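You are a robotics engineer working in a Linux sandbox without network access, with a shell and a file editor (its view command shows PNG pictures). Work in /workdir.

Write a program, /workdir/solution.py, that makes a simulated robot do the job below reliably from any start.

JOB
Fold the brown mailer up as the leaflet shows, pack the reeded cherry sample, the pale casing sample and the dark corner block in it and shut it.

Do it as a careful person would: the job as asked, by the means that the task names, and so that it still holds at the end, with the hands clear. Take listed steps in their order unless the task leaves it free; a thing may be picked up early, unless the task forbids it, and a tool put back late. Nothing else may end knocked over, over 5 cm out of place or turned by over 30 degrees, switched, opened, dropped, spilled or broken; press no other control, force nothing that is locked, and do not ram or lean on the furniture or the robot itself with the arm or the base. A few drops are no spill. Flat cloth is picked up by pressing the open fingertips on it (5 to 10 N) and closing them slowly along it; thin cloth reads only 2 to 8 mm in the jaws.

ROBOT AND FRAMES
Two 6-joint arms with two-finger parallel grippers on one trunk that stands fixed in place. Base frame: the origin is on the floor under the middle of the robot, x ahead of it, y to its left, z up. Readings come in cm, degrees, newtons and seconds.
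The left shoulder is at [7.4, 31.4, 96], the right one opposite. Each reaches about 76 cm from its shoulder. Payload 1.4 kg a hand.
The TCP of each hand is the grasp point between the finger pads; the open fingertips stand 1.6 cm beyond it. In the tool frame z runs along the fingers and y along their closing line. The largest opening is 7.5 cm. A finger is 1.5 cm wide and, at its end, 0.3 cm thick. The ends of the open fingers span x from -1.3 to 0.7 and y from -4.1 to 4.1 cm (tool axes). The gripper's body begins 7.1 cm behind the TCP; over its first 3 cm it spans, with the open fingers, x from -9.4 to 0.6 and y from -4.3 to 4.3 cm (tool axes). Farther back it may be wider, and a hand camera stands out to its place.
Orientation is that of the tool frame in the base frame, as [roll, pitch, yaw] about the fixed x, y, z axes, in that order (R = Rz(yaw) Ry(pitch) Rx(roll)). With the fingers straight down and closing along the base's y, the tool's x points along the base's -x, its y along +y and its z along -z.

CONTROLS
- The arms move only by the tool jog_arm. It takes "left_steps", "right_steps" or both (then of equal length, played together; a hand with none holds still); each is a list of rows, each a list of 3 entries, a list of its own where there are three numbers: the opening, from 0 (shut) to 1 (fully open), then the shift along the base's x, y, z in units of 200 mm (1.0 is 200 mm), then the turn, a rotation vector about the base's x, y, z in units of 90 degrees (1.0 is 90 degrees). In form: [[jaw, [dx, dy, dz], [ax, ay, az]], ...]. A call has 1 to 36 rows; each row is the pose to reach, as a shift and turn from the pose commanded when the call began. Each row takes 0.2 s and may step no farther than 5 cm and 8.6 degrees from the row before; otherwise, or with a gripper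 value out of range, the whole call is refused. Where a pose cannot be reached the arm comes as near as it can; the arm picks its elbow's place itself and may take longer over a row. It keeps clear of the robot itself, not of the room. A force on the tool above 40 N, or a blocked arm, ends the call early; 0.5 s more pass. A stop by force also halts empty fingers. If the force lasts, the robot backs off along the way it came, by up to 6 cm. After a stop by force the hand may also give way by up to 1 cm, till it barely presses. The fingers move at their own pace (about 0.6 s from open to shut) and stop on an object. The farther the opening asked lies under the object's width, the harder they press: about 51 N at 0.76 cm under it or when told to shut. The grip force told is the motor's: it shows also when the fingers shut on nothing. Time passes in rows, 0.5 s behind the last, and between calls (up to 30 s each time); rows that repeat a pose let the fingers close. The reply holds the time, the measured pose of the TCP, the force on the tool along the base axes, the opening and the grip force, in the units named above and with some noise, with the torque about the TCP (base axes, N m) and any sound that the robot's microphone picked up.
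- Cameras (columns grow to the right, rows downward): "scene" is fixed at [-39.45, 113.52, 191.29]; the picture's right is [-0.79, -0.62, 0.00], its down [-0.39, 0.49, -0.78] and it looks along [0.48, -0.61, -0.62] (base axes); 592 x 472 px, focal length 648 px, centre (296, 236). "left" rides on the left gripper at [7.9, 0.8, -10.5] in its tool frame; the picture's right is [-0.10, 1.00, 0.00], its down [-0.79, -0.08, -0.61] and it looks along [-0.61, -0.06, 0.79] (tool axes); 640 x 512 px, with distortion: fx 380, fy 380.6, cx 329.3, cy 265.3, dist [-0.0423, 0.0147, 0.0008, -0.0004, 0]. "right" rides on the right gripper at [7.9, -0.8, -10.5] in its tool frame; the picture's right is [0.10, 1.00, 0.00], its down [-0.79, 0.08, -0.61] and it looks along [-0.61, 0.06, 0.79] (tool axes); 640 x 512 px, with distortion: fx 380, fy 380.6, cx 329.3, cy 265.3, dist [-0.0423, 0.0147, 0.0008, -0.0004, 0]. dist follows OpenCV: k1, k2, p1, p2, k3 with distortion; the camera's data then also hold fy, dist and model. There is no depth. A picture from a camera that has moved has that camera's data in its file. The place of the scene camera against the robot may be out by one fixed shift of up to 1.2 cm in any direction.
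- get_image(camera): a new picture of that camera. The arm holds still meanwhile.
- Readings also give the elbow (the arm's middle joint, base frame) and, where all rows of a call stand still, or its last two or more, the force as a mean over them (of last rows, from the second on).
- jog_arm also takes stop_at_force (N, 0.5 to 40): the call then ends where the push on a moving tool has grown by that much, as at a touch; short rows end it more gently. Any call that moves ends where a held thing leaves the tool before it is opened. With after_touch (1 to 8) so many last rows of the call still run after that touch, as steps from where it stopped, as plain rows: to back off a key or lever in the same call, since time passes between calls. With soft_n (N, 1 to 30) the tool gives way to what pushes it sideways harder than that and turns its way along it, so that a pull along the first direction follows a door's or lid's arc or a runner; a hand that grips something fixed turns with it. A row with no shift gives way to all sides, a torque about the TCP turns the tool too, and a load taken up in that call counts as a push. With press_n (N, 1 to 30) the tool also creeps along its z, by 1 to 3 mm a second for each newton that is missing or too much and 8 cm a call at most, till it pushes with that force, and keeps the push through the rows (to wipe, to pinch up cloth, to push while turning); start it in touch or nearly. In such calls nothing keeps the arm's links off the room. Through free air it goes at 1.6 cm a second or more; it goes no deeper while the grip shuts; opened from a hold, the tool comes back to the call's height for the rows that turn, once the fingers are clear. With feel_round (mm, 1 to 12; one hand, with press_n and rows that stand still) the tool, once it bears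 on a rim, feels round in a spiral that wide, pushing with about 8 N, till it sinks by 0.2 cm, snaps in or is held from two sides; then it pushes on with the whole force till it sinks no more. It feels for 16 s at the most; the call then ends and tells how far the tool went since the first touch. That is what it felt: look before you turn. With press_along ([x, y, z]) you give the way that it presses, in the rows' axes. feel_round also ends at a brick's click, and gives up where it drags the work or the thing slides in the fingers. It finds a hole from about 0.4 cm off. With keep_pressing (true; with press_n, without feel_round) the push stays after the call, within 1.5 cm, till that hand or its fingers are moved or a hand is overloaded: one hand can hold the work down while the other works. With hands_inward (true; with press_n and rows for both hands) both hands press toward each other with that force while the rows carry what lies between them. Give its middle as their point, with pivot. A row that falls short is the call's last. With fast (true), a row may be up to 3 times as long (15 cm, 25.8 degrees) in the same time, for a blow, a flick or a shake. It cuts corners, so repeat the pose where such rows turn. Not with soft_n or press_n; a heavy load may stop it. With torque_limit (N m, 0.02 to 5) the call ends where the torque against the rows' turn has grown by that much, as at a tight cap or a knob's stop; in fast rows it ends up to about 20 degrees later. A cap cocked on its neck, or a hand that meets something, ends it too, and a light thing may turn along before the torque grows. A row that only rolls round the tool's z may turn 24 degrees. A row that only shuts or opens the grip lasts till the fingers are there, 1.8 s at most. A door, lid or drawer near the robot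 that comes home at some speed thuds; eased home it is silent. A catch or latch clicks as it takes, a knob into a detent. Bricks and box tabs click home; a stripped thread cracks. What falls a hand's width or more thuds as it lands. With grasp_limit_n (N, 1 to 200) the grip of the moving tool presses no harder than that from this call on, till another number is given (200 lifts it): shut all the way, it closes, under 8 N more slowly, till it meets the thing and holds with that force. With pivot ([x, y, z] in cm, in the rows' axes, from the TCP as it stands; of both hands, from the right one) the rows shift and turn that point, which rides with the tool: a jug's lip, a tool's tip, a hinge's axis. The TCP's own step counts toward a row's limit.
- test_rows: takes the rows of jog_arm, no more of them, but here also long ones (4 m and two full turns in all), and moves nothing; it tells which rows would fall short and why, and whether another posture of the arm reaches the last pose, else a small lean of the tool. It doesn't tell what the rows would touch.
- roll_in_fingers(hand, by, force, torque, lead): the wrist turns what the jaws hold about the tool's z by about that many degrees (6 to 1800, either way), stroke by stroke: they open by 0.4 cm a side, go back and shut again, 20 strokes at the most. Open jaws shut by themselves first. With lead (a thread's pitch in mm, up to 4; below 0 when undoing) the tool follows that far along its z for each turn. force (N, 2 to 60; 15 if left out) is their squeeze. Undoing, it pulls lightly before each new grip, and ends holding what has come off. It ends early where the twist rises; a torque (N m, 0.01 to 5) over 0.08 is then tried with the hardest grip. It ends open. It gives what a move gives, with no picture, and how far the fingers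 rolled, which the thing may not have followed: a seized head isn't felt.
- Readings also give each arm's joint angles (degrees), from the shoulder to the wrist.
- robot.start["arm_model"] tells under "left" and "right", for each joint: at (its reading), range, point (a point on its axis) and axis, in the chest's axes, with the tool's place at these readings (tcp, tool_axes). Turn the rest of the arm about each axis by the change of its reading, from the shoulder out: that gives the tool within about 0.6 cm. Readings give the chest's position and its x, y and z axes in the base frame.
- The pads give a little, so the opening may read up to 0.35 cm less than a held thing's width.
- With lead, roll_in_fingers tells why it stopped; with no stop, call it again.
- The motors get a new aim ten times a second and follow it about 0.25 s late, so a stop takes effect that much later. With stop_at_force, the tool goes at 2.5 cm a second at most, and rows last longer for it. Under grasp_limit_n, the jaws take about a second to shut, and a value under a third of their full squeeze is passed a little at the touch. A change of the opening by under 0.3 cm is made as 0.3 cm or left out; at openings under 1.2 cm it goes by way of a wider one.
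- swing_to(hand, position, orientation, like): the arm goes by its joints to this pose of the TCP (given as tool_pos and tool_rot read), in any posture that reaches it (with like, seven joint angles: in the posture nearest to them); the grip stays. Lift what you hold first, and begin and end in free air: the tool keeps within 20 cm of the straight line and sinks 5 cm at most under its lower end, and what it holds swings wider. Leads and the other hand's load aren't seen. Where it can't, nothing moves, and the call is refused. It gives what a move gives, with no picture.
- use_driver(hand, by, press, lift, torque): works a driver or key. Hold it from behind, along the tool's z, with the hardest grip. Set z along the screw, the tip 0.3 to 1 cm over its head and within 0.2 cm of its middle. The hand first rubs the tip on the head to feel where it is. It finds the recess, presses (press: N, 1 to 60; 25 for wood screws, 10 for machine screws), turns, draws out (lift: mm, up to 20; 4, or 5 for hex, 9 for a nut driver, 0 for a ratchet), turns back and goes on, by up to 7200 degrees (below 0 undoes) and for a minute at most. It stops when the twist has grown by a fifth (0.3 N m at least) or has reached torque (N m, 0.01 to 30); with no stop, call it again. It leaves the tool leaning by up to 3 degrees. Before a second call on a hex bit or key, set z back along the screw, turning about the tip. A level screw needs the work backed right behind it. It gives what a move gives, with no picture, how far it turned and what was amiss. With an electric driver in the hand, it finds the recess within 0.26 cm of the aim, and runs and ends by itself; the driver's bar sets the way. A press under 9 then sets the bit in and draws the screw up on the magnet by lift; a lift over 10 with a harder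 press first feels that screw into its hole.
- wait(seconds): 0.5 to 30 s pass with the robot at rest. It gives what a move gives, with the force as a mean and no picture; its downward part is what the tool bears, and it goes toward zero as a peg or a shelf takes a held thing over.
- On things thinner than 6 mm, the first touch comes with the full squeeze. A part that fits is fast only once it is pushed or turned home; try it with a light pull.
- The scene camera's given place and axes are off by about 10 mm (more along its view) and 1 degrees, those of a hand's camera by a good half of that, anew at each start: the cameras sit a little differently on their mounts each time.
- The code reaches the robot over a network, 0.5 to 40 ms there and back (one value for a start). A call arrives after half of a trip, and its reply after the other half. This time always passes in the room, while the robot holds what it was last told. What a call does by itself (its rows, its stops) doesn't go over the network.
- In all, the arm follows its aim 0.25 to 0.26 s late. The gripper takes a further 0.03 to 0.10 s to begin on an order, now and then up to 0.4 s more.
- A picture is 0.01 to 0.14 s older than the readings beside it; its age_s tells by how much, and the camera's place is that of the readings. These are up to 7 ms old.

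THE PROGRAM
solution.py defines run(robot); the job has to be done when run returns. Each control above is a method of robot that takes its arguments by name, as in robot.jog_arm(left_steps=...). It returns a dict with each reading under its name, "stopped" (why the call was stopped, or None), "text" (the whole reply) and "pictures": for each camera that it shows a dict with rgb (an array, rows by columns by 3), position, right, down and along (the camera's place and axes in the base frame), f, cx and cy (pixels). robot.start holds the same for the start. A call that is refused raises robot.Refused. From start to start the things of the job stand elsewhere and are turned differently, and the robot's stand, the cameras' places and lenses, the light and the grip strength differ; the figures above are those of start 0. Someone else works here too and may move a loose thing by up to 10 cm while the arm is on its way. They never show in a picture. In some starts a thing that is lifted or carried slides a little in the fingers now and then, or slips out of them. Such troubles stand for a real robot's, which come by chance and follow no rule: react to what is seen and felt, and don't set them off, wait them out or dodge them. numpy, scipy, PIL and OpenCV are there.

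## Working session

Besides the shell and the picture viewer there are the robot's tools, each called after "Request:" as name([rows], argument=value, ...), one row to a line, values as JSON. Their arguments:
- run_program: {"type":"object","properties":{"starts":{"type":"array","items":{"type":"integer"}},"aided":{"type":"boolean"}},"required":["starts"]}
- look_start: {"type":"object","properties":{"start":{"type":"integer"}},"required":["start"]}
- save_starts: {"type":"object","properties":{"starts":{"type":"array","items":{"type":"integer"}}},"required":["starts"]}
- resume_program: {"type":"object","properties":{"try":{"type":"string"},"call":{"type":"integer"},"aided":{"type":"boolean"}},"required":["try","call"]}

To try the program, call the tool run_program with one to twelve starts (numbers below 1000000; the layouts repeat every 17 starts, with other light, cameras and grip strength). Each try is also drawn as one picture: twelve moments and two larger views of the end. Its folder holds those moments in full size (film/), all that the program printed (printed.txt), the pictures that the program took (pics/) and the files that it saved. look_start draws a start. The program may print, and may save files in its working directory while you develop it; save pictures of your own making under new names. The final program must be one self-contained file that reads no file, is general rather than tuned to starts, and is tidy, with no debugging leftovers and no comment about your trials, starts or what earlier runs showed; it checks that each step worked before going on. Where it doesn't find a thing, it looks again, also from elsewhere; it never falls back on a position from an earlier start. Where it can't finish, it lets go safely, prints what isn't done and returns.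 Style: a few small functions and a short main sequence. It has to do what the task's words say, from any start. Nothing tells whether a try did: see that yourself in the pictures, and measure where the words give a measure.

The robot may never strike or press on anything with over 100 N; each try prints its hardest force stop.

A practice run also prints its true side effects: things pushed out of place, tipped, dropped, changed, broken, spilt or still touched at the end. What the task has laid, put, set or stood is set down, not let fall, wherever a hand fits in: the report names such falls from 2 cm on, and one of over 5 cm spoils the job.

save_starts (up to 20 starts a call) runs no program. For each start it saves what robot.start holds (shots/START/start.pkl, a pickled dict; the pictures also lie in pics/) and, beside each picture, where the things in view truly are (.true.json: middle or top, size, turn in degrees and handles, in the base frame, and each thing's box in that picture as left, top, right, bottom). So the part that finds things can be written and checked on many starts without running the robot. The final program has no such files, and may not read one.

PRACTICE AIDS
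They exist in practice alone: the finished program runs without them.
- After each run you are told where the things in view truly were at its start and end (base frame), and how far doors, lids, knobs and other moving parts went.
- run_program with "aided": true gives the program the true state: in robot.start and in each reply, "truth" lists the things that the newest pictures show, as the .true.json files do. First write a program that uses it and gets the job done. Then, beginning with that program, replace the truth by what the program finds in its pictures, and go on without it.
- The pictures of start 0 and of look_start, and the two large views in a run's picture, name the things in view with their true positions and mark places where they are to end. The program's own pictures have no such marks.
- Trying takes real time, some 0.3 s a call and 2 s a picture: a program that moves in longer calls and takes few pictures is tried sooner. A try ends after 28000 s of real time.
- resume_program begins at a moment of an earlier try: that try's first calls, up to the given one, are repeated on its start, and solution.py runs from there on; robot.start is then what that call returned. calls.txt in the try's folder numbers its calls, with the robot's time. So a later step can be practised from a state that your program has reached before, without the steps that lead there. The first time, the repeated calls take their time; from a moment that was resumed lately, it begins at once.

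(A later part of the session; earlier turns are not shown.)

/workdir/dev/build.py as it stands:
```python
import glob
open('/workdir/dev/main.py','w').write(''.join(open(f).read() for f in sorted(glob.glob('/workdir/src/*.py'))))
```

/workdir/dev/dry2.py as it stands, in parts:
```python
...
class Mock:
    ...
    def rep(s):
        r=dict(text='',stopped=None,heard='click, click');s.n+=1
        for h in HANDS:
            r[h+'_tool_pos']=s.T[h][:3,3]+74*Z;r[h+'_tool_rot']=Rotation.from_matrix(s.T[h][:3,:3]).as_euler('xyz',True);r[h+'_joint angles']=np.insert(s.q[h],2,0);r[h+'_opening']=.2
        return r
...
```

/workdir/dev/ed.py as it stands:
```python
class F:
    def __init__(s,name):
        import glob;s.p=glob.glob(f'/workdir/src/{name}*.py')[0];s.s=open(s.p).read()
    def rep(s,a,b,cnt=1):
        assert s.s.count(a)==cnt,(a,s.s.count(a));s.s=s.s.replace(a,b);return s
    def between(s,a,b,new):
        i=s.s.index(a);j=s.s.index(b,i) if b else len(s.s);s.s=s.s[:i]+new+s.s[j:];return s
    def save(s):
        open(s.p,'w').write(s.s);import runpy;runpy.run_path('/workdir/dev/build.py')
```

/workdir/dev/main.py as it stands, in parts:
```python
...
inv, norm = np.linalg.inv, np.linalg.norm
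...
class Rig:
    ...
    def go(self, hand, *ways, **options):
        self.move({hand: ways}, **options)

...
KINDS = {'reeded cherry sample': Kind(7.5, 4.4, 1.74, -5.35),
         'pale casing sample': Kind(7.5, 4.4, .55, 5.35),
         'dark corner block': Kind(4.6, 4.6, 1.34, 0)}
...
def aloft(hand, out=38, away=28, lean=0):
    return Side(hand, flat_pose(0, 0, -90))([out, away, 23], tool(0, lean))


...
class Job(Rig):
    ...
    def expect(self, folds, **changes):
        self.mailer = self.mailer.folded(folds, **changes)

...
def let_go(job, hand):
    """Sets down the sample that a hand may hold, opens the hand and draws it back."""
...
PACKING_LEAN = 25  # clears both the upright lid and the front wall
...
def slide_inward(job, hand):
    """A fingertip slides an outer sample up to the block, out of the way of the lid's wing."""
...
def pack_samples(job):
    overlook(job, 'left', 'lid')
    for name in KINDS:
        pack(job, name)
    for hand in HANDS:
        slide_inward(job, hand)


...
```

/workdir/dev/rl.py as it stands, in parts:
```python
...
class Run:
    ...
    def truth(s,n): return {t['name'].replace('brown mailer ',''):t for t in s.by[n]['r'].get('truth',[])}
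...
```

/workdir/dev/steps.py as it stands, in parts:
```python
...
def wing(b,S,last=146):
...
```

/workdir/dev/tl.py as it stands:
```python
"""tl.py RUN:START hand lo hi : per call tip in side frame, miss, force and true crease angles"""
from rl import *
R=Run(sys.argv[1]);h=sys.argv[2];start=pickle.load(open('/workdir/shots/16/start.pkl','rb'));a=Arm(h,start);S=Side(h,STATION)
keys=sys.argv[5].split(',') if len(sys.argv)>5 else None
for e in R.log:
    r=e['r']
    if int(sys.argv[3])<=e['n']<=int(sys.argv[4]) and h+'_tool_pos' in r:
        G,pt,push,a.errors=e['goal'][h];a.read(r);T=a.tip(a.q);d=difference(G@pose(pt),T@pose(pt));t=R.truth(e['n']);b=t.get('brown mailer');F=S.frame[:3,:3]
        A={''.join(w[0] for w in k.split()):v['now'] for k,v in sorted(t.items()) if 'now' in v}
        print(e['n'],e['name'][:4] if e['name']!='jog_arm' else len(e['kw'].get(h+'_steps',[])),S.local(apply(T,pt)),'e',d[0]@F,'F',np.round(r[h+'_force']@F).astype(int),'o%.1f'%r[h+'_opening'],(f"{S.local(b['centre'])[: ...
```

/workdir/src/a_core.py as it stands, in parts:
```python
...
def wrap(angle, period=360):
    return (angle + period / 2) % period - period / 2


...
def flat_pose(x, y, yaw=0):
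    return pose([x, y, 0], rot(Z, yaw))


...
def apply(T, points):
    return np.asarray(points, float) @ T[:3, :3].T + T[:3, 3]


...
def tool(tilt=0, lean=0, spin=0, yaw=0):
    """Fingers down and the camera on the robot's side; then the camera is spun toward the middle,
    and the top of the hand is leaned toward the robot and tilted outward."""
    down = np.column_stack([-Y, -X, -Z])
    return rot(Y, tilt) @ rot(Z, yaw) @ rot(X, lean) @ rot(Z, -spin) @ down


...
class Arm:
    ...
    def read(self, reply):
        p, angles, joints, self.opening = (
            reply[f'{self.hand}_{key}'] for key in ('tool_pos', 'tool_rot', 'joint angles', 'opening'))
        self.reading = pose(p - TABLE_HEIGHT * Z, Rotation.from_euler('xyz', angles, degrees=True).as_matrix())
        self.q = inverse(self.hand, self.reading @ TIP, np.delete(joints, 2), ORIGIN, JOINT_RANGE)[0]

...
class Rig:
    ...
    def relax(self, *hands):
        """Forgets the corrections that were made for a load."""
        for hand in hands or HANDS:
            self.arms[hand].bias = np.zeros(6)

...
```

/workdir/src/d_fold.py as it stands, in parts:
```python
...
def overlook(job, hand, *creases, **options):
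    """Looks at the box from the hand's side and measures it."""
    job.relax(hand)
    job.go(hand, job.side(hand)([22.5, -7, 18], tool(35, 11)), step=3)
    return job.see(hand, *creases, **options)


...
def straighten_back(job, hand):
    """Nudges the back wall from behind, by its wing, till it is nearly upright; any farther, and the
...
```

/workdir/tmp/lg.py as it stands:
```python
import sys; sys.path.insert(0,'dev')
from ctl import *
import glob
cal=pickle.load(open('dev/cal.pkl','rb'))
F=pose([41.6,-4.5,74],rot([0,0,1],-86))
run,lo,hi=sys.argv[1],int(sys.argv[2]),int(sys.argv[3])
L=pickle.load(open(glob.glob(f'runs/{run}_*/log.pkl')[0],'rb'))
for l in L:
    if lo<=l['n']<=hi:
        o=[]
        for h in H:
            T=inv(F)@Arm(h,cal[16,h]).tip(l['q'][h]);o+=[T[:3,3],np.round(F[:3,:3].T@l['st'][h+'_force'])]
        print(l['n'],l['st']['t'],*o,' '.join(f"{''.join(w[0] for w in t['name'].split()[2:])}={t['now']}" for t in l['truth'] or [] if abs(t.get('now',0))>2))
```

Request:
run_program(starts=[15,16,3,0], aided=true)

```text
start 15: the program ran to its end; ended at 1133 s after 615 calls; force stops 0; side effects: none; picture: runs/104_start15/film.png
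truly, at the start (base frame, cm): brown mailer middle [40.0, -18.6, 74.1], turned -177.0 degrees; reeded cherry sample middle [42.7, 8.7, 74.9], turned 152.0 degrees; brown mailer inside top [40.0, -19.0, 74.3], turned -177.0 degrees; pale casing sample middle [36.4, 22.7, 74.9], turned -48.0 degrees; dark corner block middle [36.3, -53.6, 74.9], turned -108.0 degrees; brown mailer right back ear middle [28.4, -27.9, 74.1], turned to 0.0 degrees (shut 90.0, open 0.0); brown mailer right outer wall middle [27.0, -19.2, 74.1], turned to -0.0 degrees (shut 90.0, open 0.0); brown mailer right wall top middle [23.5, -19.4, 74.1], turned to 0.0 degrees (shut 90.0, open 0.0); brown mailer back wall middle [40.4, -27.4, 74.1], turned to -0.0 degrees (shut 90.0, open 0.0); brown mailer right front ear middle [27.6, -10.5, 74.1], turned to -0.0 degrees (shut 90.0, open 0.0); brown mailer right inner wall middle [20.1, -19.6, 74.1], turned to 0.0 degrees (shut 90.0, open 0.0); brown mailer right lid wing middle [29.8, -36.6, 74.1], turned to 0.0 degrees (shut 90.0, open 0.0); brown mailer lid middle [40.8, -36.0, 74.1], turned to -0.0 degrees (shut 90.0, open 0.0); brown mailer front wall middle [39.6, -9.9, 74.1], turned to 0.0 degrees (shut 90.0, open 0.0); brown mailer left back ear middle [52.4, -26.7, 74.1], turned to 0.0 degrees (shut 90.0, open 0.0); brown mailer left outer wall middle [53.0, -18.0, 74.1], turned to -0.0 degrees (shut 90.0, open 0.0)
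truly, at the end (base frame, cm): brown mailer middle [41.1, -0.1, 74.1], turned -83.0 degrees; reeded cherry sample middle [41.3, 5.8, 75.2], turned -91.0 degrees; brown mailer inside top [41.5, -0.1, 74.3], turned -83.0 degrees; dark corner block middle [40.6, -0.3, 75.2], turned -84.0 degrees; brown mailer left wall top middle [39.9, 9.3, 80.5], turned to 86.7 degrees (shut 90.0, open 0.0); brown mailer left lid wing middle [39.7, 8.5, 79.4], turned to 89.1 degrees (shut 90.0, open 0.0); brown mailer left outer wall middle [39.8, 9.7, 77.3], turned to 89.6 degrees (shut 90.0, open 0.0); brown mailer left inner wall middle [39.9, 9.0, 77.4], turned to 92.6 degrees (shut 90.0, open 0.0); brown mailer right wall top middle [42.2, -9.5, 80.5], turned to 89.8 degrees (shut 90.0, open 0.0); brown mailer right lid wing middle [41.9, -8.7, 79.4], turned to 92.4 degrees (shut 90.0, open 0.0); brown mailer right outer wall middle [42.3, -9.9, 77.3], turned to 89.6 degrees (shut 90.0, open 0.0); brown mailer right inner wall middle [42.2, -9.2, 77.4], turned to 89.5 degrees (shut 90.0, open 0.0); brown mailer lid middle [41.4, -0.1, 81.7], turned to 77.2 degrees (shut 90.0, open 0.0); brown mailer back wall middle [46.7, 0.6, 77.3], turned to 89.9 degrees (shut 90.0, open 0.0); brown mailer tuck flap middle [35.9, -0.7, 80.1], turned to 99.4 degrees (shut 90.0, open 0.0); brown mailer front wall middle [35.4, -0.8, 77.3], turned to 89.8 degrees (shut 90.0, open 0.0)
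truly, parts that move: brown mailer right back ear turns from 90 (shut) to 0 (open) degrees: 0 at the start, -78.3 to 149.4 on the way, 89.5 at the end; brown mailer right outer wall turns from 90 (shut) to 0 (open) degrees: -0 at the start, -0 to 90.4 on the way, 89.6 at the end; brown mailer right wall top turns from 90 (shut) to 0 (open) degrees: 0 at the start, -0.2 to 150.6 on the way, 89.8 at the end; brown mailer back wall turns from 90 (shut) to 0 (open) degrees: -0 at the start, -0 to 161.1 on the way, 89.9 at the end; brown mailer right front ear turns from 90 (shut) to 0 (open) degrees: -0 at the start, -0 to 141.6 on the way, 89.5 at the end; brown mailer right inner wall turns from 90 (shut) to 0 (open) degrees: 0 at the start, 0 to 111.1 on the way, 89.5 at the end; brown mailer right lid wing turns from 90 (shut) to 0 (open) degrees: 0 at the start, 0 to 156.2 on the way, 92.4 at the end; brown mailer lid turns from 90 (shut) to 0 (open) degrees: -0 at the start, -6 to 79.9 on the way, 77.2 at the end
survey 32; make_room 171; fold_back_wall 217; fold_front_wall 225; fold_right_side 314; fold_left_side 388; pack_samples 478; fold_wings 518; FAIL 615 Trouble('the lid does not stay shut')
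real 1457 sim 1133

start 16: the program ran to its end; ended at 1094 s after 579 calls; force stops 0; side effects: none; picture: runs/104_start16/film.png
truly, at the start (base frame, cm): brown mailer middle [41.6, -4.5, 74.1], turned -86.0 degrees; reeded cherry sample middle [33.2, 26.8, 74.9], turned 104.0 degrees; brown mailer inside top [42.0, -4.5, 74.3], turned -86.0 degrees; pale casing sample middle [57.8, 17.8, 74.9], turned -105.0 degrees; dark corner block middle [48.6, -40.5, 74.9], turned -137.0 degrees; brown mailer right front ear middle [33.8, -17.1, 74.1], turned to -0.0 degrees (shut 90.0, open 0.0); brown mailer right outer wall middle [42.5, -17.5, 74.1], turned to -0.0 degrees (shut 90.0, open 0.0); brown mailer right wall top middle [42.8, -20.9, 74.1], turned to 0.0 degrees (shut 90.0, open 0.0); brown mailer right inner wall middle [43.1, -24.4, 74.1], turned to 0.0 degrees (shut 90.0, open 0.0); brown mailer front wall middle [32.8, -5.2, 74.1], turned to 0.0 degrees (shut 90.0, open 0.0); brown mailer right back ear middle [51.1, -15.8, 74.1], turned to 0.0 degrees (shut 90.0, open 0.0); brown mailer left front ear middle [32.0, 6.8, 74.1], turned to -0.0 degrees (shut 90.0, open 0.0); brown mailer left inner wall middle [40.1, 15.4, 74.1], turned to 0.0 degrees (shut 90.0, open 0.0); brown mailer left wall top middle [40.3, 11.9, 74.1], turned to 0.0 degrees (shut 90.0, open 0.0); brown mailer left outer wall middle [40.6, 8.5, 74.1], turned to -0.0 degrees (shut 90.0, open 0.0); brown mailer back wall middle [50.4, -3.8, 74.1], turned to -0.0 degrees (shut 90.0, open 0.0)
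truly, at the end (base frame, cm): brown mailer middle [43.3, 0.6, 74.1], turned -84.0 degrees; reeded cherry sample middle [41.5, 6.0, 75.2], turned 100.0 degrees; dark corner block middle [43.0, 0.2, 75.2], turned -84.0 degrees; brown mailer left wall top middle [42.4, 10.0, 80.5], turned to 87.9 degrees (shut 90.0, open 0.0); brown mailer left lid wing middle [42.4, 9.1, 78.7], turned to 92.9 degrees (shut 90.0, open 0.0); brown mailer left outer wall middle [42.3, 10.4, 77.3], turned to 89.6 degrees (shut 90.0, open 0.0); brown mailer left inner wall middle [42.4, 9.7, 77.4], turned to 91.4 degrees (shut 90.0, open 0.0); brown mailer right wall top middle [44.2, -8.9, 80.5], turned to 85.1 degrees (shut 90.0, open 0.0); brown mailer right lid wing middle [44.1, -8.1, 78.7], turned to 88.9 degrees (shut 90.0, open 0.0); brown mailer right outer wall middle [44.2, -9.2, 77.3], turned to 89.6 degrees (shut 90.0, open 0.0); brown mailer right inner wall middle [44.2, -8.5, 77.4], turned to 94.2 degrees (shut 90.0, open 0.0); brown mailer lid middle [43.5, 0.6, 81.0], turned to 84.3 degrees (shut 90.0, open 0.0); brown mailer back wall middle [48.9, 1.1, 77.3], turned to 89.9 degrees (shut 90.0, open 0.0); brown mailer tuck flap middle [38.0, 0.1, 78.7], turned to 94.6 degrees (shut 90.0, open 0.0); brown mailer front wall middle [37.7, 0.0, 77.3], turned to 89.8 degrees (shut 90.0, open 0.0)
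truly, parts that move: brown mailer right front ear turns from 90 (shut) to 0 (open) degrees: -0 at the start, -0 to 141.9 on the way, 89.5 at the end; brown mailer right outer wall turns from 90 (shut) to 0 (open) degrees: -0 at the start, -0 to 90.4 on the way, 89.6 at the end; brown mailer right wall top turns from 90 (shut) to 0 (open) degrees: 0 at the start, -0.2 to 147.8 on the way, 85.1 at the end; brown mailer right inner wall turns from 90 (shut) to 0 (open) degrees: 0 at the start, 0 to 110.5 on the way, 94.2 at the end; brown mailer front wall turns from 90 (shut) to 0 (open) degrees: 0 at the start, -1.1 to 90 on the way, 89.8 at the end; brown mailer right back ear turns from 90 (shut) to 0 (open) degrees: 0 at the start, -77.7 to 148.2 on the way, 89.5 at the end; brown mailer left front ear turns from 90 (shut) to 0 (open) degrees: -0 at the start, -0 to 148.1 on the way, 89.5 at the end; brown mailer left inner wall turns from 90 (shut) to 0 (open) degrees: 0 at the start, 0 to 102.8 on the way, 91.4 at the end
survey 32; make_room 143; fold_back_wall 192; fold_front_wall 199; fold_right_side 287; fold_left_side 365; pack_samples 440; fold_wings 484; FAIL 579 Trouble('the lid does not stay shut')
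real 1393 sim 1094

start 3: the program ran to its end; ended at 573 s after 329 calls; force stops 3, the hardest at 43 N; side effects: sample box front is still touched; picture: runs/104_start3/film.png
truly, at the start (base frame, cm): brown mailer middle [42.0, -12.2, 74.1], turned 154.0 degrees; reeded cherry sample middle [28.2, 23.0, 74.9], turned -88.0 degrees; brown mailer inside top [41.8, -12.6, 74.3], turned 154.0 degrees; pale casing sample middle [51.6, 15.7, 74.9], turned -150.0 degrees; dark corner block middle [40.3, -45.6, 74.9], turned -129.0 degrees; brown mailer back wall middle [38.1, -20.1, 74.1], turned to -0.0 degrees (shut 90.0, open 0.0); brown mailer lid middle [34.3, -27.9, 74.1], turned to -0.0 degrees (shut 90.0, open 0.0); brown mailer right lid wing middle [24.4, -23.1, 74.1], turned to 0.0 degrees (shut 90.0, open 0.0); brown mailer right back ear middle [27.4, -14.8, 74.1], turned to 0.0 degrees (shut 90.0, open 0.0); brown mailer tuck flap middle [30.7, -35.3, 74.1], turned to -0.0 degrees (shut 90.0, open 0.0); brown mailer right inner wall middle [24.1, -3.5, 74.1], turned to -0.0 degrees (shut 90.0, open 0.0); brown mailer right front ear middle [35.0, 0.8, 74.1], turned to -0.0 degrees (shut 90.0, open 0.0); brown mailer right outer wall middle [30.3, -6.5, 74.1], turned to -0.0 degrees (shut 90.0, open 0.0); brown mailer right wall top middle [27.1, -5.0, 74.1], turned to -0.0 degrees (shut 90.0, open 0.0); brown mailer left lid wing middle [44.2, -32.8, 74.1], turned to 0.0 degrees (shut 90.0, open 0.0); brown mailer left back ear middle [49.0, -25.3, 74.1], turned to 0.0 degrees (shut 90.0, open 0.0)
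truly, at the end (base frame, cm): brown mailer middle [45.9, 4.1, 74.2], turned -80.0 degrees; reeded cherry sample middle [55.6, 42.5, 74.9], turned -80.0 degrees; brown mailer inside top [46.3, 4.1, 74.3], turned -80.0 degrees; pale casing sample middle [57.9, 35.1, 74.9], turned -83.0 degrees; dark corner block middle [45.4, -46.1, 74.9], turned -100.0 degrees; brown mailer front wall middle [40.2, 3.0, 77.4], turned to 87.7 degrees (shut 90.0, open 0.0); brown mailer left outer wall middle [43.6, 16.9, 74.3], turned to 0.5 degrees (shut 90.0, open 0.0); brown mailer back wall middle [51.4, 5.1, 77.3], turned to 92.1 degrees (shut 90.0, open 0.0); brown mailer left lid wing middle [49.2, 15.8, 86.0], turned to 0.2 degrees (shut 90.0, open 0.0); brown mailer lid middle [51.1, 5.0, 86.0], turned to -0.2 degrees (shut 90.0, open 0.0); brown mailer right front ear middle [44.4, -6.1, 77.3], turned to 84.7 degrees (shut 90.0, open 0.0); brown mailer right back ear middle [50.6, -4.8, 77.1], turned to 88.5 degrees (shut 90.0, open 0.0); brown mailer right inner wall middle [48.0, -7.5, 80.4], turned to 60.9 degrees (shut 90.0, open 0.0); brown mailer right outer wall middle [48.1, -7.9, 76.3], turned to 41.6 degrees (shut 90.0, open 0.0); brown mailer tuck flap middle [50.9, 4.9, 94.2], turned to 0.5 degrees (shut 90.0, open 0.0); brown mailer right wall top middle [48.5, -10.2, 78.7], turned to 51.0 degrees (shut 90.0, open 0.0)
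truly, parts that move: brown mailer back wall turns from 90 (shut) to 0 (open) degrees: -0 at the start, -0 to 161.1 on the way, 92.1 at the end; brown mailer lid turns from 90 (shut) to 0 (open) degrees: -0 at the start, -0.4 to 1.3 on the way, -0.2 at the end; brown mailer right lid wing turns from 90 (shut) to 0 (open) degrees: 0 at the start, 0 to 3.4 on the way, 0.9 at the end; brown mailer right back ear turns from 90 (shut) to 0 (open) degrees: 0 at the start, -78 to 156.7 on the way, 88.5 at the end; brown mailer tuck flap turns from 90 (shut) to 0 (open) degrees: -0 at the start, -0 to 0.7 on the way, 0.5 at the end; brown mailer right inner wall turns from 90 (shut) to 0 (open) degrees: -0 at the start, -0 to 109.1 on the way, 60.9 at the end; brown mailer right front ear turns from 90 (shut) to 0 (open) degrees: -0 at the start, -0 to 142.8 on the way, 84.7 at the end; brown mailer right outer wall turns from 90 (shut) to 0 (open) degrees: -0 at the start, -0 to 73.8 on the way, 41.6 at the end
survey 32; make_room 169; fold_back_wall 219; fold_front_wall 227; FAIL 329 Trouble('the right inner wall does not lock')
real 752 sim 573

start 0: the program ran to its end; ended at 979 s after 523 calls; force stops 0; side effects: none; picture: runs/104_start0/film.png
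truly, at the start (base frame, cm): brown mailer middle [46.9, 10.9, 74.1], turned 51.0 degrees; reeded cherry sample middle [43.7, 41.3, 74.9], turned 103.0 degrees; brown mailer inside top [46.5, 11.2, 74.3], turned 51.0 degrees; pale casing sample middle [63.0, 39.2, 74.9], turned 153.0 degrees; dark corner block middle [49.8, -39.2, 74.9], turned 45.0 degrees; brown mailer left inner wall middle [34.4, -4.6, 74.1], turned to 0.0 degrees (shut 90.0, open 0.0); brown mailer left wall top middle [36.5, -1.9, 74.1], turned to 0.0 degrees (shut 90.0, open 0.0); brown mailer left outer wall middle [38.7, 0.8, 74.1], turned to -0.0 degrees (shut 90.0, open 0.0); brown mailer left back ear middle [32.6, 7.0, 74.1], turned to 0.0 degrees (shut 90.0, open 0.0); brown mailer left lid wing middle [26.3, 13.3, 74.1], turned to 0.0 degrees (shut 90.0, open 0.0); brown mailer left front ear middle [46.1, -3.8, 74.1], turned to -0.0 degrees (shut 90.0, open 0.0); brown mailer back wall middle [40.0, 16.5, 74.1], turned to -0.0 degrees (shut 90.0, open 0.0); brown mailer lid middle [33.3, 21.9, 74.1], turned to -0.0 degrees (shut 90.0, open 0.0); brown mailer front wall middle [53.7, 5.4, 74.1], turned to 0.0 degrees (shut 90.0, open 0.0); brown mailer tuck flap middle [26.8, 27.0, 74.1], turned to -0.0 degrees (shut 90.0, open 0.0); brown mailer right lid wing middle [40.1, 30.5, 74.1], turned to 0.0 degrees (shut 90.0, open 0.0)
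truly, at the end (base frame, cm): brown mailer middle [42.9, 1.2, 74.1], turned -85.0 degrees; reeded cherry sample middle [42.1, 6.9, 75.2], turned 93.0 degrees; brown mailer inside top [43.3, 1.2, 74.3], turned -85.0 degrees; pale casing sample middle [43.8, -4.0, 75.2], turned 97.0 degrees; dark corner block middle [42.5, 0.9, 75.2], turned 95.0 degrees; brown mailer left wall top middle [42.1, 10.7, 80.5], turned to 86.6 degrees (shut 90.0, open 0.0); brown mailer left outer wall middle [42.1, 11.0, 77.3], turned to 89.6 degrees (shut 90.0, open 0.0); brown mailer left inner wall middle [42.1, 10.3, 77.4], turned to 92.7 degrees (shut 90.0, open 0.0); brown mailer left lid wing middle [42.3, 9.9, 77.9], turned to 89.3 degrees (shut 90.0, open 0.0); brown mailer right wall top middle [43.7, -8.3, 80.5], turned to 89.0 degrees (shut 90.0, open 0.0); brown mailer right outer wall middle [43.8, -8.6, 77.3], turned to 89.6 degrees (shut 90.0, open 0.0); brown mailer right inner wall middle [43.7, -7.9, 77.4], turned to 90.4 degrees (shut 90.0, open 0.0); brown mailer right lid wing middle [43.8, -7.5, 77.9], turned to 89.7 degrees (shut 90.0, open 0.0); brown mailer right back ear middle [46.8, -8.0, 77.1], turned to 89.5 degrees (shut 90.0, open 0.0); brown mailer lid middle [43.0, 1.2, 80.2], turned to 91.5 degrees (shut 90.0, open 0.0); brown mailer front wall middle [37.3, 0.7, 77.3], turned to 89.4 degrees (shut 90.0, open 0.0)
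truly, parts that move: brown mailer left inner wall turns from 90 (shut) to 0 (open) degrees: 0 at the start, 0 to 110 on the way, 92.7 at the end; brown mailer left wall top turns from 90 (shut) to 0 (open) degrees: 0 at the start, 0 to 146 on the way, 86.6 at the end; brown mailer left outer wall turns from 90 (shut) to 0 (open) degrees: -0 at the start, -0.4 to 90.4 on the way, 89.6 at the end; brown mailer left back ear turns from 90 (shut) to 0 (open) degrees: 0 at the start, -78.5 to 144.5 on the way, 89.5 at the end; brown mailer left lid wing turns from 90 (shut) to 0 (open) degrees: 0 at the start, 0 to 151.3 on the way, 89.3 at the end; brown mailer left front ear turns from 90 (shut) to 0 (open) degrees: -0 at the start, -0 to 147.2 on the way, 89.5 at the end; brown mailer back wall turns from 90 (shut) to 0 (open) degrees: -0 at the start, -0 to 161.2 on the way, 90.9 at the end; brown mailer lid turns from 90 (shut) to 0 (open) degrees: -0 at the start, -6.4 to 91.5 on the way, 91.5 at the end
survey 32; make_room 131; fold_back_wall 180; fold_front_wall 187; fold_right_side 276; fold_left_side 355; pack_samples 422; fold_wings 463; close_box 523; real 1269 sim 979
```

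```bash
cd /workdir; cat > dev/slots.py <<'EOF'
from rl import *
import re
for key in sys.argv[1:]:
    R=Run(key);txt=open(R.d+'/log.txt').read();out=[];last={}
    marks=[int(m) for m in re.findall(r'#(\d+) t\d+ (?:done lies_in_box|STEP pack_s|STEP fold_wings|done crease_tuck)',txt)]+[R.log[-1]['n']]
    for e in R.log:
        t=R.truth(e['n']);b=t.get('brown mailer')
        if b:
            T=inv(flat_pose(*b['centre'][:2],b['yaw']))
            for k in KINDS:
                if k in t and norm(apply(T,t[k]['centre'])[:2])<10: p=apply(T,t[k]['centre']);last[k]=f"{p[0]:.1f},{p[1]:.1f}@{wrap(t[k]['yaw']-b['yaw'],90):.0f}"
        if e['n'] in marks: out.append(f"{e['n']}: "+' '.join(last.values()))
    print(key,'\n  '.join(out))
EOF
python dev/slots.py 104:15 104:16 104:0; python dev/lg.py 104:3 225 330 | cut -c1-170
```

```text
104:15 416: -5.4,0.8@-7
  452: -5.5,0.8@-8 5.4,0.1@3
  471: -5.5,0.8@-8 6.1,0.2@5 0.2,-0.5@0
  478: -5.4,0.8@-8 6.0,0.2@5 0.2,-0.4@0
  518: -5.5,0.8@-8 6.0,0.3@5 0.2,-0.5@0
  542: -5.5,0.8@-8 6.0,0.2@5 0.2,-0.5@0
  615: -5.8,0.9@-8 6.4,0.1@5 0.1,-0.5@-1
104:16 390: -5.5,-1.6@6
  415: -5.5,-1.5@5 5.4,-1.7@-5
  434: -5.5,-1.5@5 5.8,-1.5@-6 0.3,-0.3@1
  440: -5.4,-1.5@5 5.8,-1.5@-6 0.3,-0.3@1
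  484: -5.4,-1.6@6 5.8,-1.6@-5 0.4,-0.5@1
  507: -5.4,-1.6@5 5.7,-1.6@-5 0.4,-0.5@1
  579: -5.6,-1.2@4 6.3,-1.6@-4 0.4,-0.3@0
104:0 379: -5.7,-0.3@-3
  398: -5.7,-0.3@-3 5.2,0.1@4
  416: -5.7,-0.4@-2 5.8,0.1@3 0.3,-0.4@0
  422: -5.6,-0.4@-2 5.1,0.6@3 0.3,-0.3@0
  463: -5.7,-0.4@-3 5.1,0.5@2 0.3,-0.5@0
  486: -5.6,-0.3@-3 5.2,0.5@2 0.3,-0.4@0
  523: -5.7,-0.3@-2 5.3,0.4@2 0.3,-0.4@0
227 STEP fold_front_wall real 470
229 r 57/57 44.3,-0.3 -89.5 | 43.4,-0.8,74.3 -89 t1 b=80/81 | fw=86 lbe=-13
248 r 56/57 43.4,-0.4 -90.0 | 42.7,-0.6,74.2 -90 t0 b=80/81 | lbe=-13
248 scan right back ear 88
262 r 59/59 43.2,-0.5 -89.9 | 42.7,-0.6,74.1 -90 t0 b=80/81 | lbe=-13
262 scan right top 90
279 r 66 43.4,-0.4 -89.2 | 42.8,-0.6,74.1 -89 t0 b=81/81 | lbe=-13 rfe=85
279 scan right front ear 82
287 r 68 43.3,-0.6 -89.3 | 42.8,-0.6,74.1 -89 t0 b=94/92 | lbe=-13 rfe=85
287 done straighten_back  [0.22, 0.0]
305 r 31/30/30/32/43/43 42.7,-1.2 -89.8 | 42.7,1.4,74.1 -88 t0 b=91/91 | lbe=-13 rfe=85
305 scan right outer 44
305 done straighten_back  [0.22, 0.0]
313 STOPPED stopped in row 2 (right hand): the force on the tool passed its limit at 43 N (the readings are from after the stop); the commanded pose is no
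313   trouble in move stopped in row 2 (right hand): the force on the tool passed its limit at 43 N (the readings are from after the stop); the commanded 
315 let_go right
315 done straighten_back  [0.22, 0.0]
327 STOPPED stopped in row 2 (right hand): the force on the tool passed its limit at 43 N (the readings are from after the stop); the commanded pose is no
327   trouble in move stopped in row 2 (right hand): the force on the tool passed its limit at 43 N (the readings are from after the stop); the commanded 
329 let_go right
329   trouble in lock_inner_wall the right inner wall does not lock
329 Traceback (most recent call last):
  drv.py", line 65, in drive
  main.py", line 1356, in fold_right_side
  main.py", line 1346, in fold_side
  drv.py", line 42, in g
  main.py", line 704, in repeated
main.Trouble: the right inner wall does not lock
```

```bash
cd /workdir; python dev/tl.py 104:15 left 471 475 l | cut -c1-120; python dev/tl.py 104:15 right 475 479 l | cut -c1-120; python dev/tl.py 104:16 left 434 437 l | cut -c1-120;  python dev/tl.py 104:0 right 419 423 l | cut -c1-120; echo; python dev/tl.py 104:3 right 279 314 bw,row,rwt,riw,rbe,rlw | cut -c1-140;  python dev/tl.py 104:3 left 286 306 fw | cut -c1-100 | awk 'NR%3==1'; python dev/rl.py 2 1 104:3 287o 301-305o
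```

```text
471 0 [ 38.  -15.   23.1] e [0.  0.  0.1] F [0 1 0] o0.0 [-0.4  1.4] -89 t0   
472 21 [5.4 1.  3.6] e [-0.4  0.1  0.1] F [-1  1  1] o0.0 [-0.4  1.4] -89 t0 l=-1  
473 2 [5.8 0.8 3.3] e [-0.  -0.2 -0.2] F [-4  4 -1] o0.0 [-0.4  1.4] -89 t0 l=-1  
474 15 [4.4 0.8 2.7] e [ 0.4 -0.2 -0.3] F [ 0  0 -1] o0.0 [-0.4  1.4] -89 t0 l=-1  
475 21 [ 37.7 -15.   22.5] e [-0.3  0.  -0.5] F [-2 -3 -2] o0.0 [-0.4  1.4] -89 t0   
475 0 [ 38.  -15.   23.2] e [-0.   0.   0.2] F [-1  1 -1] o0.0 [0.4 1.4] -89 t0   
476 21 [6.2 0.9 3.4] e [-0.  -0.2 -0.1] F [0 1 2] o0.0 [0.4 1.4] -89 t0 l=-1  
477 15 [4.6 1.1 2.9] e [ 0.2 -0.  -0.1] F [ 0  0 -2] o0.0 [0.4 1.4] -89 t0 l=-2  
478 21 [ 37.9 -15.   22.8] e [-0.1 -0.  -0.2] F [-3 -2 -1] o0.0 [0.4 1.4] -89 t0   
479 0 [ 37.9 -15.1  22.8] e [-0.1 -0.1 -0.2] F [-1 -2 -2] o0.0 [0.4 1.4] -89 t0 l=-2  
434 0 [ 38.  -14.9  22.9] e [-0.   0.1 -0.1] F [-1 -2 -1] o0.0 [-0.7  2.7] -88 t0   
435 21 [5.7 0.5 3.6] e [ 0.1 -0.1  0.1] F [0 0 2] o0.0 [-0.7  2.7] -88 t0 l=-1  
436 15 [4.3 0.7 2.8] e [ 0.5 -0.1 -0.2] F [-1  0 -1] o0.0 [-0.9  2.9] -88 t0 l=-2  
437 21 [ 37.9 -14.9  22.8] e [-0.1  0.1 -0.2] F [-2 -1 -1] o0.0 [-0.9  2.9] -88 t0   
419 0 [ 38.  -14.9  23.1] e [0.  0.1 0.1] F [-1  0 -1] o0.0 [0.5 0.9] -88 t0   
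420 21 [6.5 1.2 3.6] e [0.  0.  0.1] F [-1  1  2] o0.0 [0.5 0.9] -88 t0 l=-2  
421 15 [5.1 1.2 2.8] e [ 0.4  0.1 -0.2] F [ 1  0 -3] o0.0 [0.5 0.9] -88 t0 l=-2  
422 21 [ 37.9 -15.   22.9] e [-0.1  0.  -0.1] F [-2 -3 -2] o0.0 [0.5 0.9] -88 t0   
423 0 [ 37.9 -15.   22.9] e [-0.1  0.  -0.1] F [-2 -2 -2] o0.0 [0.5 0.9] -88 t0 l=-2  

280 12 [10.9  8.7 12.5] e [0.1 0.2 0. ] F [ 0  7 -1] o0.0 [ 0.6 -0.2] -89 t0 bw=86 rbe=88 riw=2 rlw=0  
281 3 [10.9  6.6 12.2] e [ 0.  -0.3 -0.3] F [ 1  5 -1] o0.0 [ 0.6 -0.2] -89 t0 bw=92 rbe=88 riw=2 rlw=3  
282 2 [10.8  6.5 12.3] e [-0.1 -0.4 -0.2] F [0 3 0] o0.0 [ 0.6 -0.2] -89 t0 bw=92 rbe=88 riw=2 rlw=3  
283 2 [10.8  6.7 12.5] e [-0.  -0.2 -0. ] F [ 1  4 -1] o0.0 [ 0.6 -0.2] -89 t0 bw=92 rbe=88 riw=2 rlw=2  
284 3 [10.9  8.2 12.3] e [ 0.   0.1 -0.2] F [-1 -6  0] o0.0 [ 0.6 -0.2] -89 t0 bw=92 rbe=88 riw=2 rlw=1  
285 5 [19.3 10.3 14. ] e [0.  0.1 0. ] F [-3 -5  0] o0.0 [ 0.6 -0.2] -89 t0 bw=92 riw=2 rlw=1  
286 6 [22.8 -6.2 18. ] e [-0.2  0.1 -0. ] F [1 4 1] o0.0 [ 0.6 -0.2] -89 t0 bw=92 rbe=88  
288 9 [22.1  0.4  0.8] e [-0.  -0.2 -0.2] F [-1 -2  2] o0.0 [ 0.5 -0.3] -90 t7 bw=92 riw=2 row=0 rwt=89  
289 0 [22.1  0.4  0.8] e [-0.  -0.2 -0.2] F [-1 -2  2] o0.0 [ 0.5 -0.3] -90 t7 bw=92 riw=2 row=0 rwt=89  
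290 0 [22.1  0.4  0.8] e [-0.  -0.2 -0.2] F [ 0 -2  3] o0.0 [ 0.5 -0.3] -90 t7 bw=92 riw=2 row=0 rwt=89  
291 7 [15.3  0.3  0.8] e [-0.1 -0.2 -0.2] F [1 0 2] o0.0 [ 0.5 -0.3] -90 t7 bw=92 rbe=88 riw=2 row=0 rwt=89  
292 4 [14.7  0.3  1.6] e [ 0.7 -0.2 -1.5] F [ 1  4 -9] o0.0 [ 0.8 -0.4] -90 t1 bw=92 rbe=88 riw=1 rlw=1 row=26 rwt=89  
293 10 [13.1  1.2  2.3] e [ 2.3  0.8 -2.4] F [12  3 -6] o0.0 [-0.6 -0.1] -88 t2 bw=92 rbe=88 riw=1 rlw=2 row=27 rwt=87  
294 2 [12.6  1.4  2.7] e [ 1.8  0.9 -2. ] F [13  1 -7] o0.0 [-1.  -0.1] -87 t3 bw=92 rbe=88 riw=1 rlw=2 row=27 rwt=86  
295 2 [12.4  1.4  3.1] e [ 1.6  1.  -1.7] F [ 12   2 -10] o0.0 [-1.2 -0.1] -87 t3 bw=92 rbe=88 riw=1 rlw=2 row=27 rwt=85  
296 2 [ 7.3 -2.   8.2] e [-3.5 -2.5  3.5] F [ 0  1 -3] o0.0 [-1.6 -0.4] -88 t1 bw=91 rbe=89 riw=1 rlw=1 row=69 rwt=89  
297 2 [ 7.3 -2.1  8.3] e [-3.5 -2.5  3.6] F [ 1 -3  3] o0.0 [-1.5 -0.4] -88 t1 bw=91 rbe=88 riw=2 rlw=1 row=54 rwt=100  
298 wait [ 7.3 -2.1  8.4] e [-3.5 -2.5  3.6] F [ 0 -1  1] o0.0 [-1.5 -0.4] -88 t1 bw=91 rbe=88 riw=2 rlw=1 row=54 rwt=100  
299 9 [21.5  0.7  9. ] e [-0.1  0.1 -0. ] F [-1 -1 -3] o0.0 [-1.5 -0.3] -88 t0 bw=91 riw=2 row=30 rwt=90  
300 4 [23.3 -6.5 18. ] e [ 0.1 -0.1 -0. ] F [ 0  0 -2] o0.0 [-1.5 -0.3] -88 t0 bw=91 rbe=88  
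302 3 [26.2 -8.5 21.9] e [-0.  -0.1 -0.1] F [-1  0 -2] o0.0 [-1.4 -0.3] -88 t0 bw=91 rbe=88  
304 3 [31.1 -6.5 19.7] e [-0.1 -0.1 -0.3] F [-3 -4 -2] o0.0 [-1.4 -0.3] -88 t0 bw=91 rbe=88  
306 11 [17.2 -0.1  4.2] e [-0.  -0.1 -0.2] F [1 0 2] o6.0 [-1.4 -0.3] -88 t0 bw=91 rbe=88 riw=1 rlw=1 row=30 rwt=90  
307 7 [14.1 -0.1  3.4] e [ 0.  -0.1 -0.1] F [1 1 2] o6.0 [-1.4 -0.3] -88 t0 bw=91 rbe=88 riw=1 rlw=1 row=32 rwt=90  
308 11 [10.8 -0.3  4.4] e [-0.3 -0.3  0.3] F [ 9 -1  7] o6.1 [-1.4 -0.3] -87 t0 bw=90 rbe=128 riw=13 rlw=1 row=60 rwt=98  
309 2 [10.8 -0.3  4.5] e [-0.3 -0.3  0.4] F [ 7 -2 12] o6.1 [-1.5 -0.3] -87 t0 bw=90 rbe=136 riw=14 rlw=1 row=61 rwt=96  
310 2 [10.8 -0.2  4.5] e [-0.4 -0.2  0.4] F [ 8 -2 12] o6.1 [-1.5 -0.3] -87 t0 bw=90 rbe=138 riw=14 rlw=1 row=61 rwt=96  
311 12 [8.7 1.4 5.6] e [-2.5  1.3  3.8] F [ 14 -11  22] o5.0 [-2.4  0.6] -83 t0 rbe=146 riw=109 rlw=1 row=73 rwt=6  
312 2 [8.7 1.2 5.2] e [-2.4  1.2  3.3] F [ 14 -11  30] o5.0 [-2.4  0.7] -83 t0 rbe=146 riw=109 rlw=1 row=74 rwt=6  
313 2 [8.4 1.5 5.8] e [-2.8  1.5  3.9] F [ 1 -2  3] o5.9 [-2.6  0.9] -83 t0 rbe=100 riw=73 rlw=1 row=70 rwt=45 stopped in row 2 (right hand)
314 0 [8.5 1.6 5.8] e [0.1 0.1 0. ] F [0 0 1] o5.0 [-2.6  0.9] -83 t0 bw=92 rbe=98 riw=76 rlw=1 row=73 rwt=42  
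286 0 [ 5.  -5.5  3.2] e [-0.   0.2 -0.1] F [2 0 4] o0.2 [-0.6 -0.2] -89 t0 fw=90  
290 2 [ 5.5 -5.5  4.1] e [0.  0.2 0.2] F [-2  1  5] o0.2 [-0.5 -0.3] -90 t7 fw=89  
293 0 [ 6.2 -5.6  3.3] e [ 1.2  0.1 -0. ] F [ 7 -2 10] o0.2 [ 0.6 -0.1] -88 t2 fw=91  
296 0 [ 7.1 -5.8  3.3] e [ 2.1 -0.2 -0.1] F [ 5 -2 10] o0.2 [ 1.6 -0.4] -88 t1 fw=90  
299 0 [ 6.9 -5.8  3.2] e [ 1.9 -0.2 -0.2] F [ 5 -2 10] o0.2 [ 1.5 -0.3] -88 t0 fw=90  
304 0 [ 6.9 -5.8  3.2] e [ 1.9 -0.2 -0.2] F [ 4 -2 10] o0.2 [ 1.4 -0.3] -88 t0 fw=90  
4
```

View /workdir/tmp/m.png

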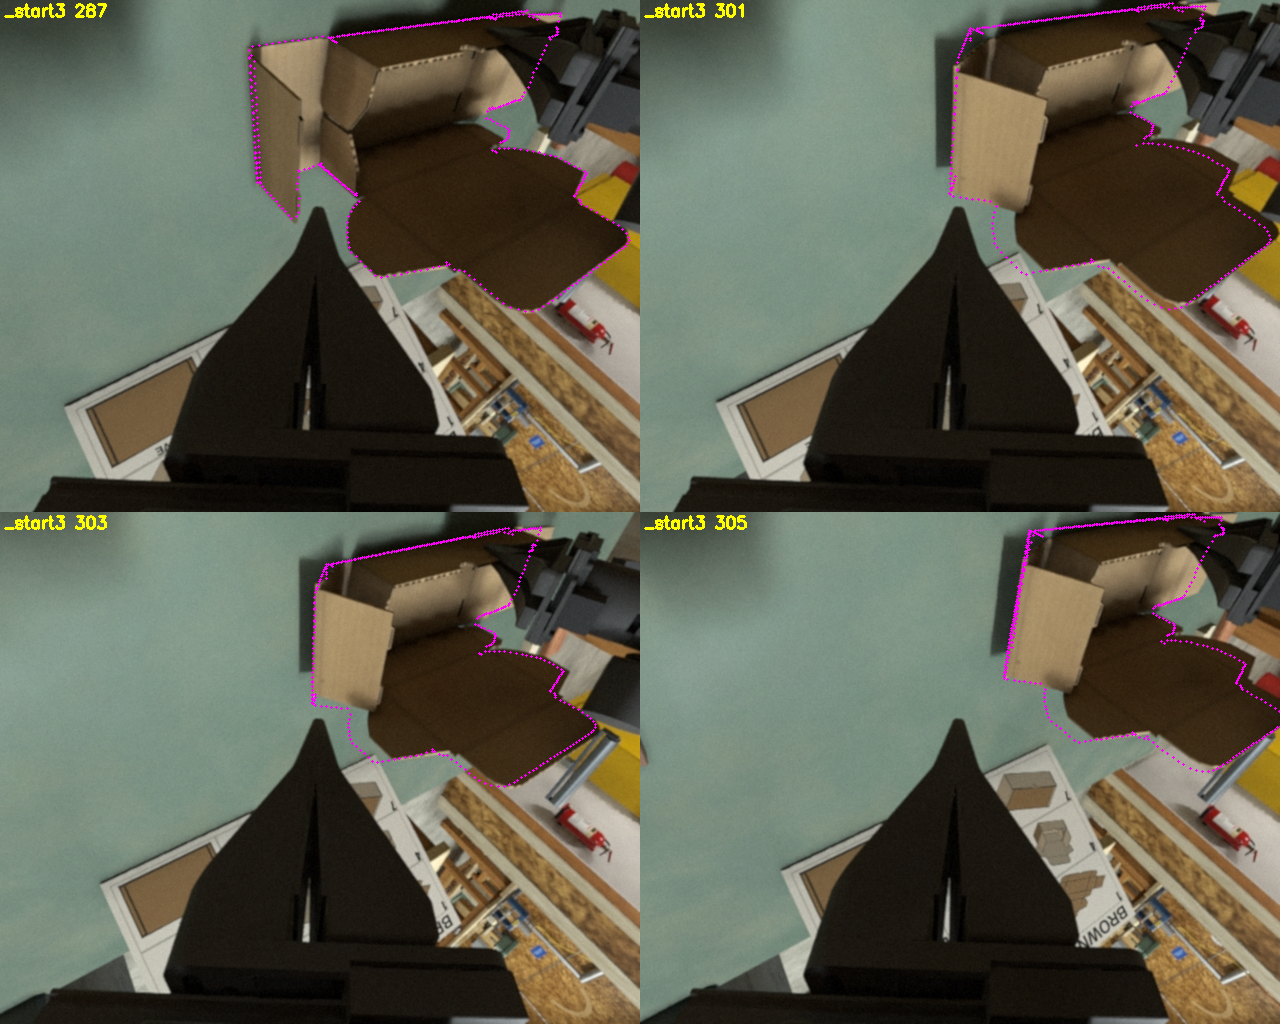

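```bash
cd /workdir; cat > dev/nudges.py <<'EOF'
from rl import *
import re
for key in sys.argv[1:]:
    R=Run(key);txt=open(R.d+'/log.txt').read()
    a=[int(m) for m in re.findall(r'#(\d+) t\d+ scan \w+ front ear',txt)];b=[int(m) for m in re.findall(r'#(\d+) t\d+ scan \w+ outer',txt)]
    for lo,hi in zip(a,b):
        s=[]
        for n in range(lo,hi+1):
            t=R.truth(n)
            if 'back wall' in t:
                v=f"{t['back wall']['now']:.1f}"
                F=[x for x in R.fits if x[0]==n]
                if F: v+=f"(est {max(F,key=lambda x:x[4][1])[4][0].folds['back']:.0f})"
                if not s or s[-1]!=v: s.append(v)
        print(key,' '.join(s))
EOF
python dev/nudges.py 102:9 102:11 102:12 102:13 103:10 103:15 103:16 103:3 104:15 104:16 104:0 104:3 | cut -c1-200
```

```text
102:9 83.5(est 83) 86.7 92.4 92.4(est 94) 92.4 90.8 90.4 90.4(est 91)
102:9 90.1(est 90) 90.1 90.1(est 89)
102:11 80.0(est 79) 86.5 92.5 92.4 92.4(est 93) 92.4 88.3 87.1 87.1(est 87)
102:11 88.4(est 89) 88.4 87.6 87.6(est 88)
102:12 81.0(est 80) 87.5 92.4 92.4(est 92) 92.4 91.2 91.0 91.0(est 90)
102:12 90.4(est 90) 90.4 90.2 90.2(est 90)
102:13 83.6(est 83) 87.0 92.4 92.4(est 94) 92.4 91.5 91.2 91.2(est 91)
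102:13 90.1(est 89) 90.1 89.5 89.5(est 89)
103:10 83.7(est 83) 85.9 92.4 92.4(est 93) 92.4 92.3 91.4 91.2 91.2(est 91)
103:10 90.2(est 90) 90.2 88.6 88.6(est 87)
103:15 82.5(est 82) 86.0 92.4 92.4(est 92) 92.3 92.2 91.2 91.2(est 90) 91.2 91.2(est 91)
103:15 88.5(est 88) 88.5 88.6 88.6(est 87)
103:16 82.5(est 82) 87.0 92.4 92.4(est 93) 92.4 90.3 89.4 89.4(est 89)
103:16 88.5(est 88) 88.5 88.5(est 87)
103:3 84.1(est 84) 86.0 92.4 92.4(est 94) 92.4 89.8 88.8 88.8(est 89)
103:3 88.7(est 87) 88.7 88.7(est 87)
104:15 82.4(est 82) 87.1 92.4 92.4(est 92) 92.4 91.6 91.2 91.2(est 90)
104:15 89.7(est 90) 89.7 89.7(est 89)
104:16 81.3(est 81) 86.8 92.4 92.4(est 93) 92.4 90.8 90.4 90.4(est 90)
104:16 89.6(est 90) 89.6 89.6(est 89)
104:0 84.5(est 84) 86.4 92.4 92.4(est 92) 92.4 91.1 90.9 90.9(est 90)
104:0 90.0(est 89) 90.0 90.0(est 89)
104:3 81.4(est 81) 85.8 92.4 92.4(est 94) 92.3 92.2 91.1 91.0 91.0(est 92) 91.0 91.0(est 95) 91.0 91.0(est 91)
```

```bash
cd /workdir; cat > /tmp/e.py <<'EOF'
import sys; sys.path.insert(0,'dev')
from ed import F
F('d').between("    side, R = job.side(hand), tool(55, 8)\n","    if job.mailer.folds['back'] < 81:",'''    def at(out, away, z=12.5):
        return job.side(hand)([out, away, z], tool(55, 8))

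    for depth in 7.6, 7.2, 6.8:
        if job.mailer.folds['back'] >= 85.5:
            return
        job.go(hand, at(19, 6, 14), at(17, 11, 13.5), at(10.5, 10.5), at(10.5, 9))
        job.go(hand, at(10.5, depth), step=.4, within=.2)
        job.relax(hand)
        job.go(hand, at(10.5, 9), at(10.5, 10), at(19, 10, 14))
        overlook(job, hand, 'back')
''').rep('''    job.expect({flap: expected})
    overlook(job, hand, wall)
''','''    overlook(job, hand, wall, guesses=[{flap: expected * share} for share in (1, .6, 0)])
''').rep("f'{hand} outer', 48) > 30","f'{hand} outer', 48) > 37").rep('''    straighten_back(job, hand)
    side = job.side(hand)

    def at(place, tilt''','''    overlook(job, hand, 'back', f'{hand} outer')
    straighten_back(job, hand)
    side = job.side(hand)

    def at(place, tilt''').rep('''    let_go(job, hand)
    overlook(job, hand, 'back')
    return False
''','''    return let_go(job, hand)
''').save()
F('e').between("def slide_inward(","def pack_samples(",'''def slide_inward(job, hand):
    """A fingertip dips in along the opposite wall and pushes the sample there up to the block,
    out of the way of the lid's wing."""
    def at(out, z):
        return job.side(hand)([out, 0, z], tool(22, PACKING_LEAN))

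    job.go(hand, at(16, 14), at(-4, 12), at(-7.3, 3.4), within=.3)
    job.go(hand, at(-8.9, 3.2), step=.5, within=.2)
    job.go(hand, at(-8.9, 1), at(-8.9, 1), at(-7.2, 1), at(-7.2, 1), at(-7.6, 3.2), step=.4)
    job.go(hand, at(-4, 12), at(16, 14), aloft(hand))


''').save()
EOF
python /tmp/e.py; SX=44.5 python dev/dry2.py 2>&1 | uniq | tail -20; SX=42 python dev/dry2.py 2>&1 | uniq | grep near;  sed -n '/^def straighten_back/,/^@retried/p' src/d_fold.py
```

```text
[[np.True_, np.True_, np.True_, np.True_, np.True_, np.True_, np.True_, np.True_, np.True_], [np.True_, np.True_, np.True_, np.True_, np.True_, np.True_, np.True_, np.True_, np.True_]]
fold_back_wall 49 121
  near ['<module>', 'fold_front_wall'] left 0.4 [35.  -5.2 12.7] [ 61.  59.  43.  84. 129.  55.]
fold_front_wall 59 141
fold_right_side 218 389
fold_left_side 376 639
pack_samples 515 831
fold_wings 587 940
  near ['shut_lid', 'repeated', 'crease_tuck'] right 0.21 [50.5 -3.5 16.9] [ 30.  39. 138. -84.  75. -90.]
close_box 665 1066
  near ['<module>', 'fold_front_wall'] left 0.4 [35.  -5.2 12.7] [ 61.  59.  43.  84. 129.  55.]
  near ['shut_lid', 'repeated', 'crease_tuck'] right 0.36 [48.  -3.5 16.9] [ 33.  35. 144. -84.  78. -90.]
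def straighten_back(job, hand):
    """Nudges the back wall from behind, by its wing, till it is nearly upright; any farther, and the
    wing would be in the side wall's way."""
    def at(out, away, z=12.5):
        return job.side(hand)([out, away, z], tool(55, 8))

    for depth in 7.6, 7.2, 6.8:
        if job.mailer.folds['back'] >= 85.5:
            return
        job.go(hand, at(19, 6, 14), at(17, 11, 13.5), at(10.5, 10.5), at(10.5, 9))
        job.go(hand, at(10.5, depth), step=.4, within=.2)
        job.relax(hand)
        job.go(hand, at(10.5, 9), at(10.5, 10), at(19, 10, 14))
        overlook(job, hand, 'back')
    if job.mailer.folds['back'] < 81:
        raise Trouble('the back wall does not stay upright')


@retried('the {} outer wall does not stay up')
```

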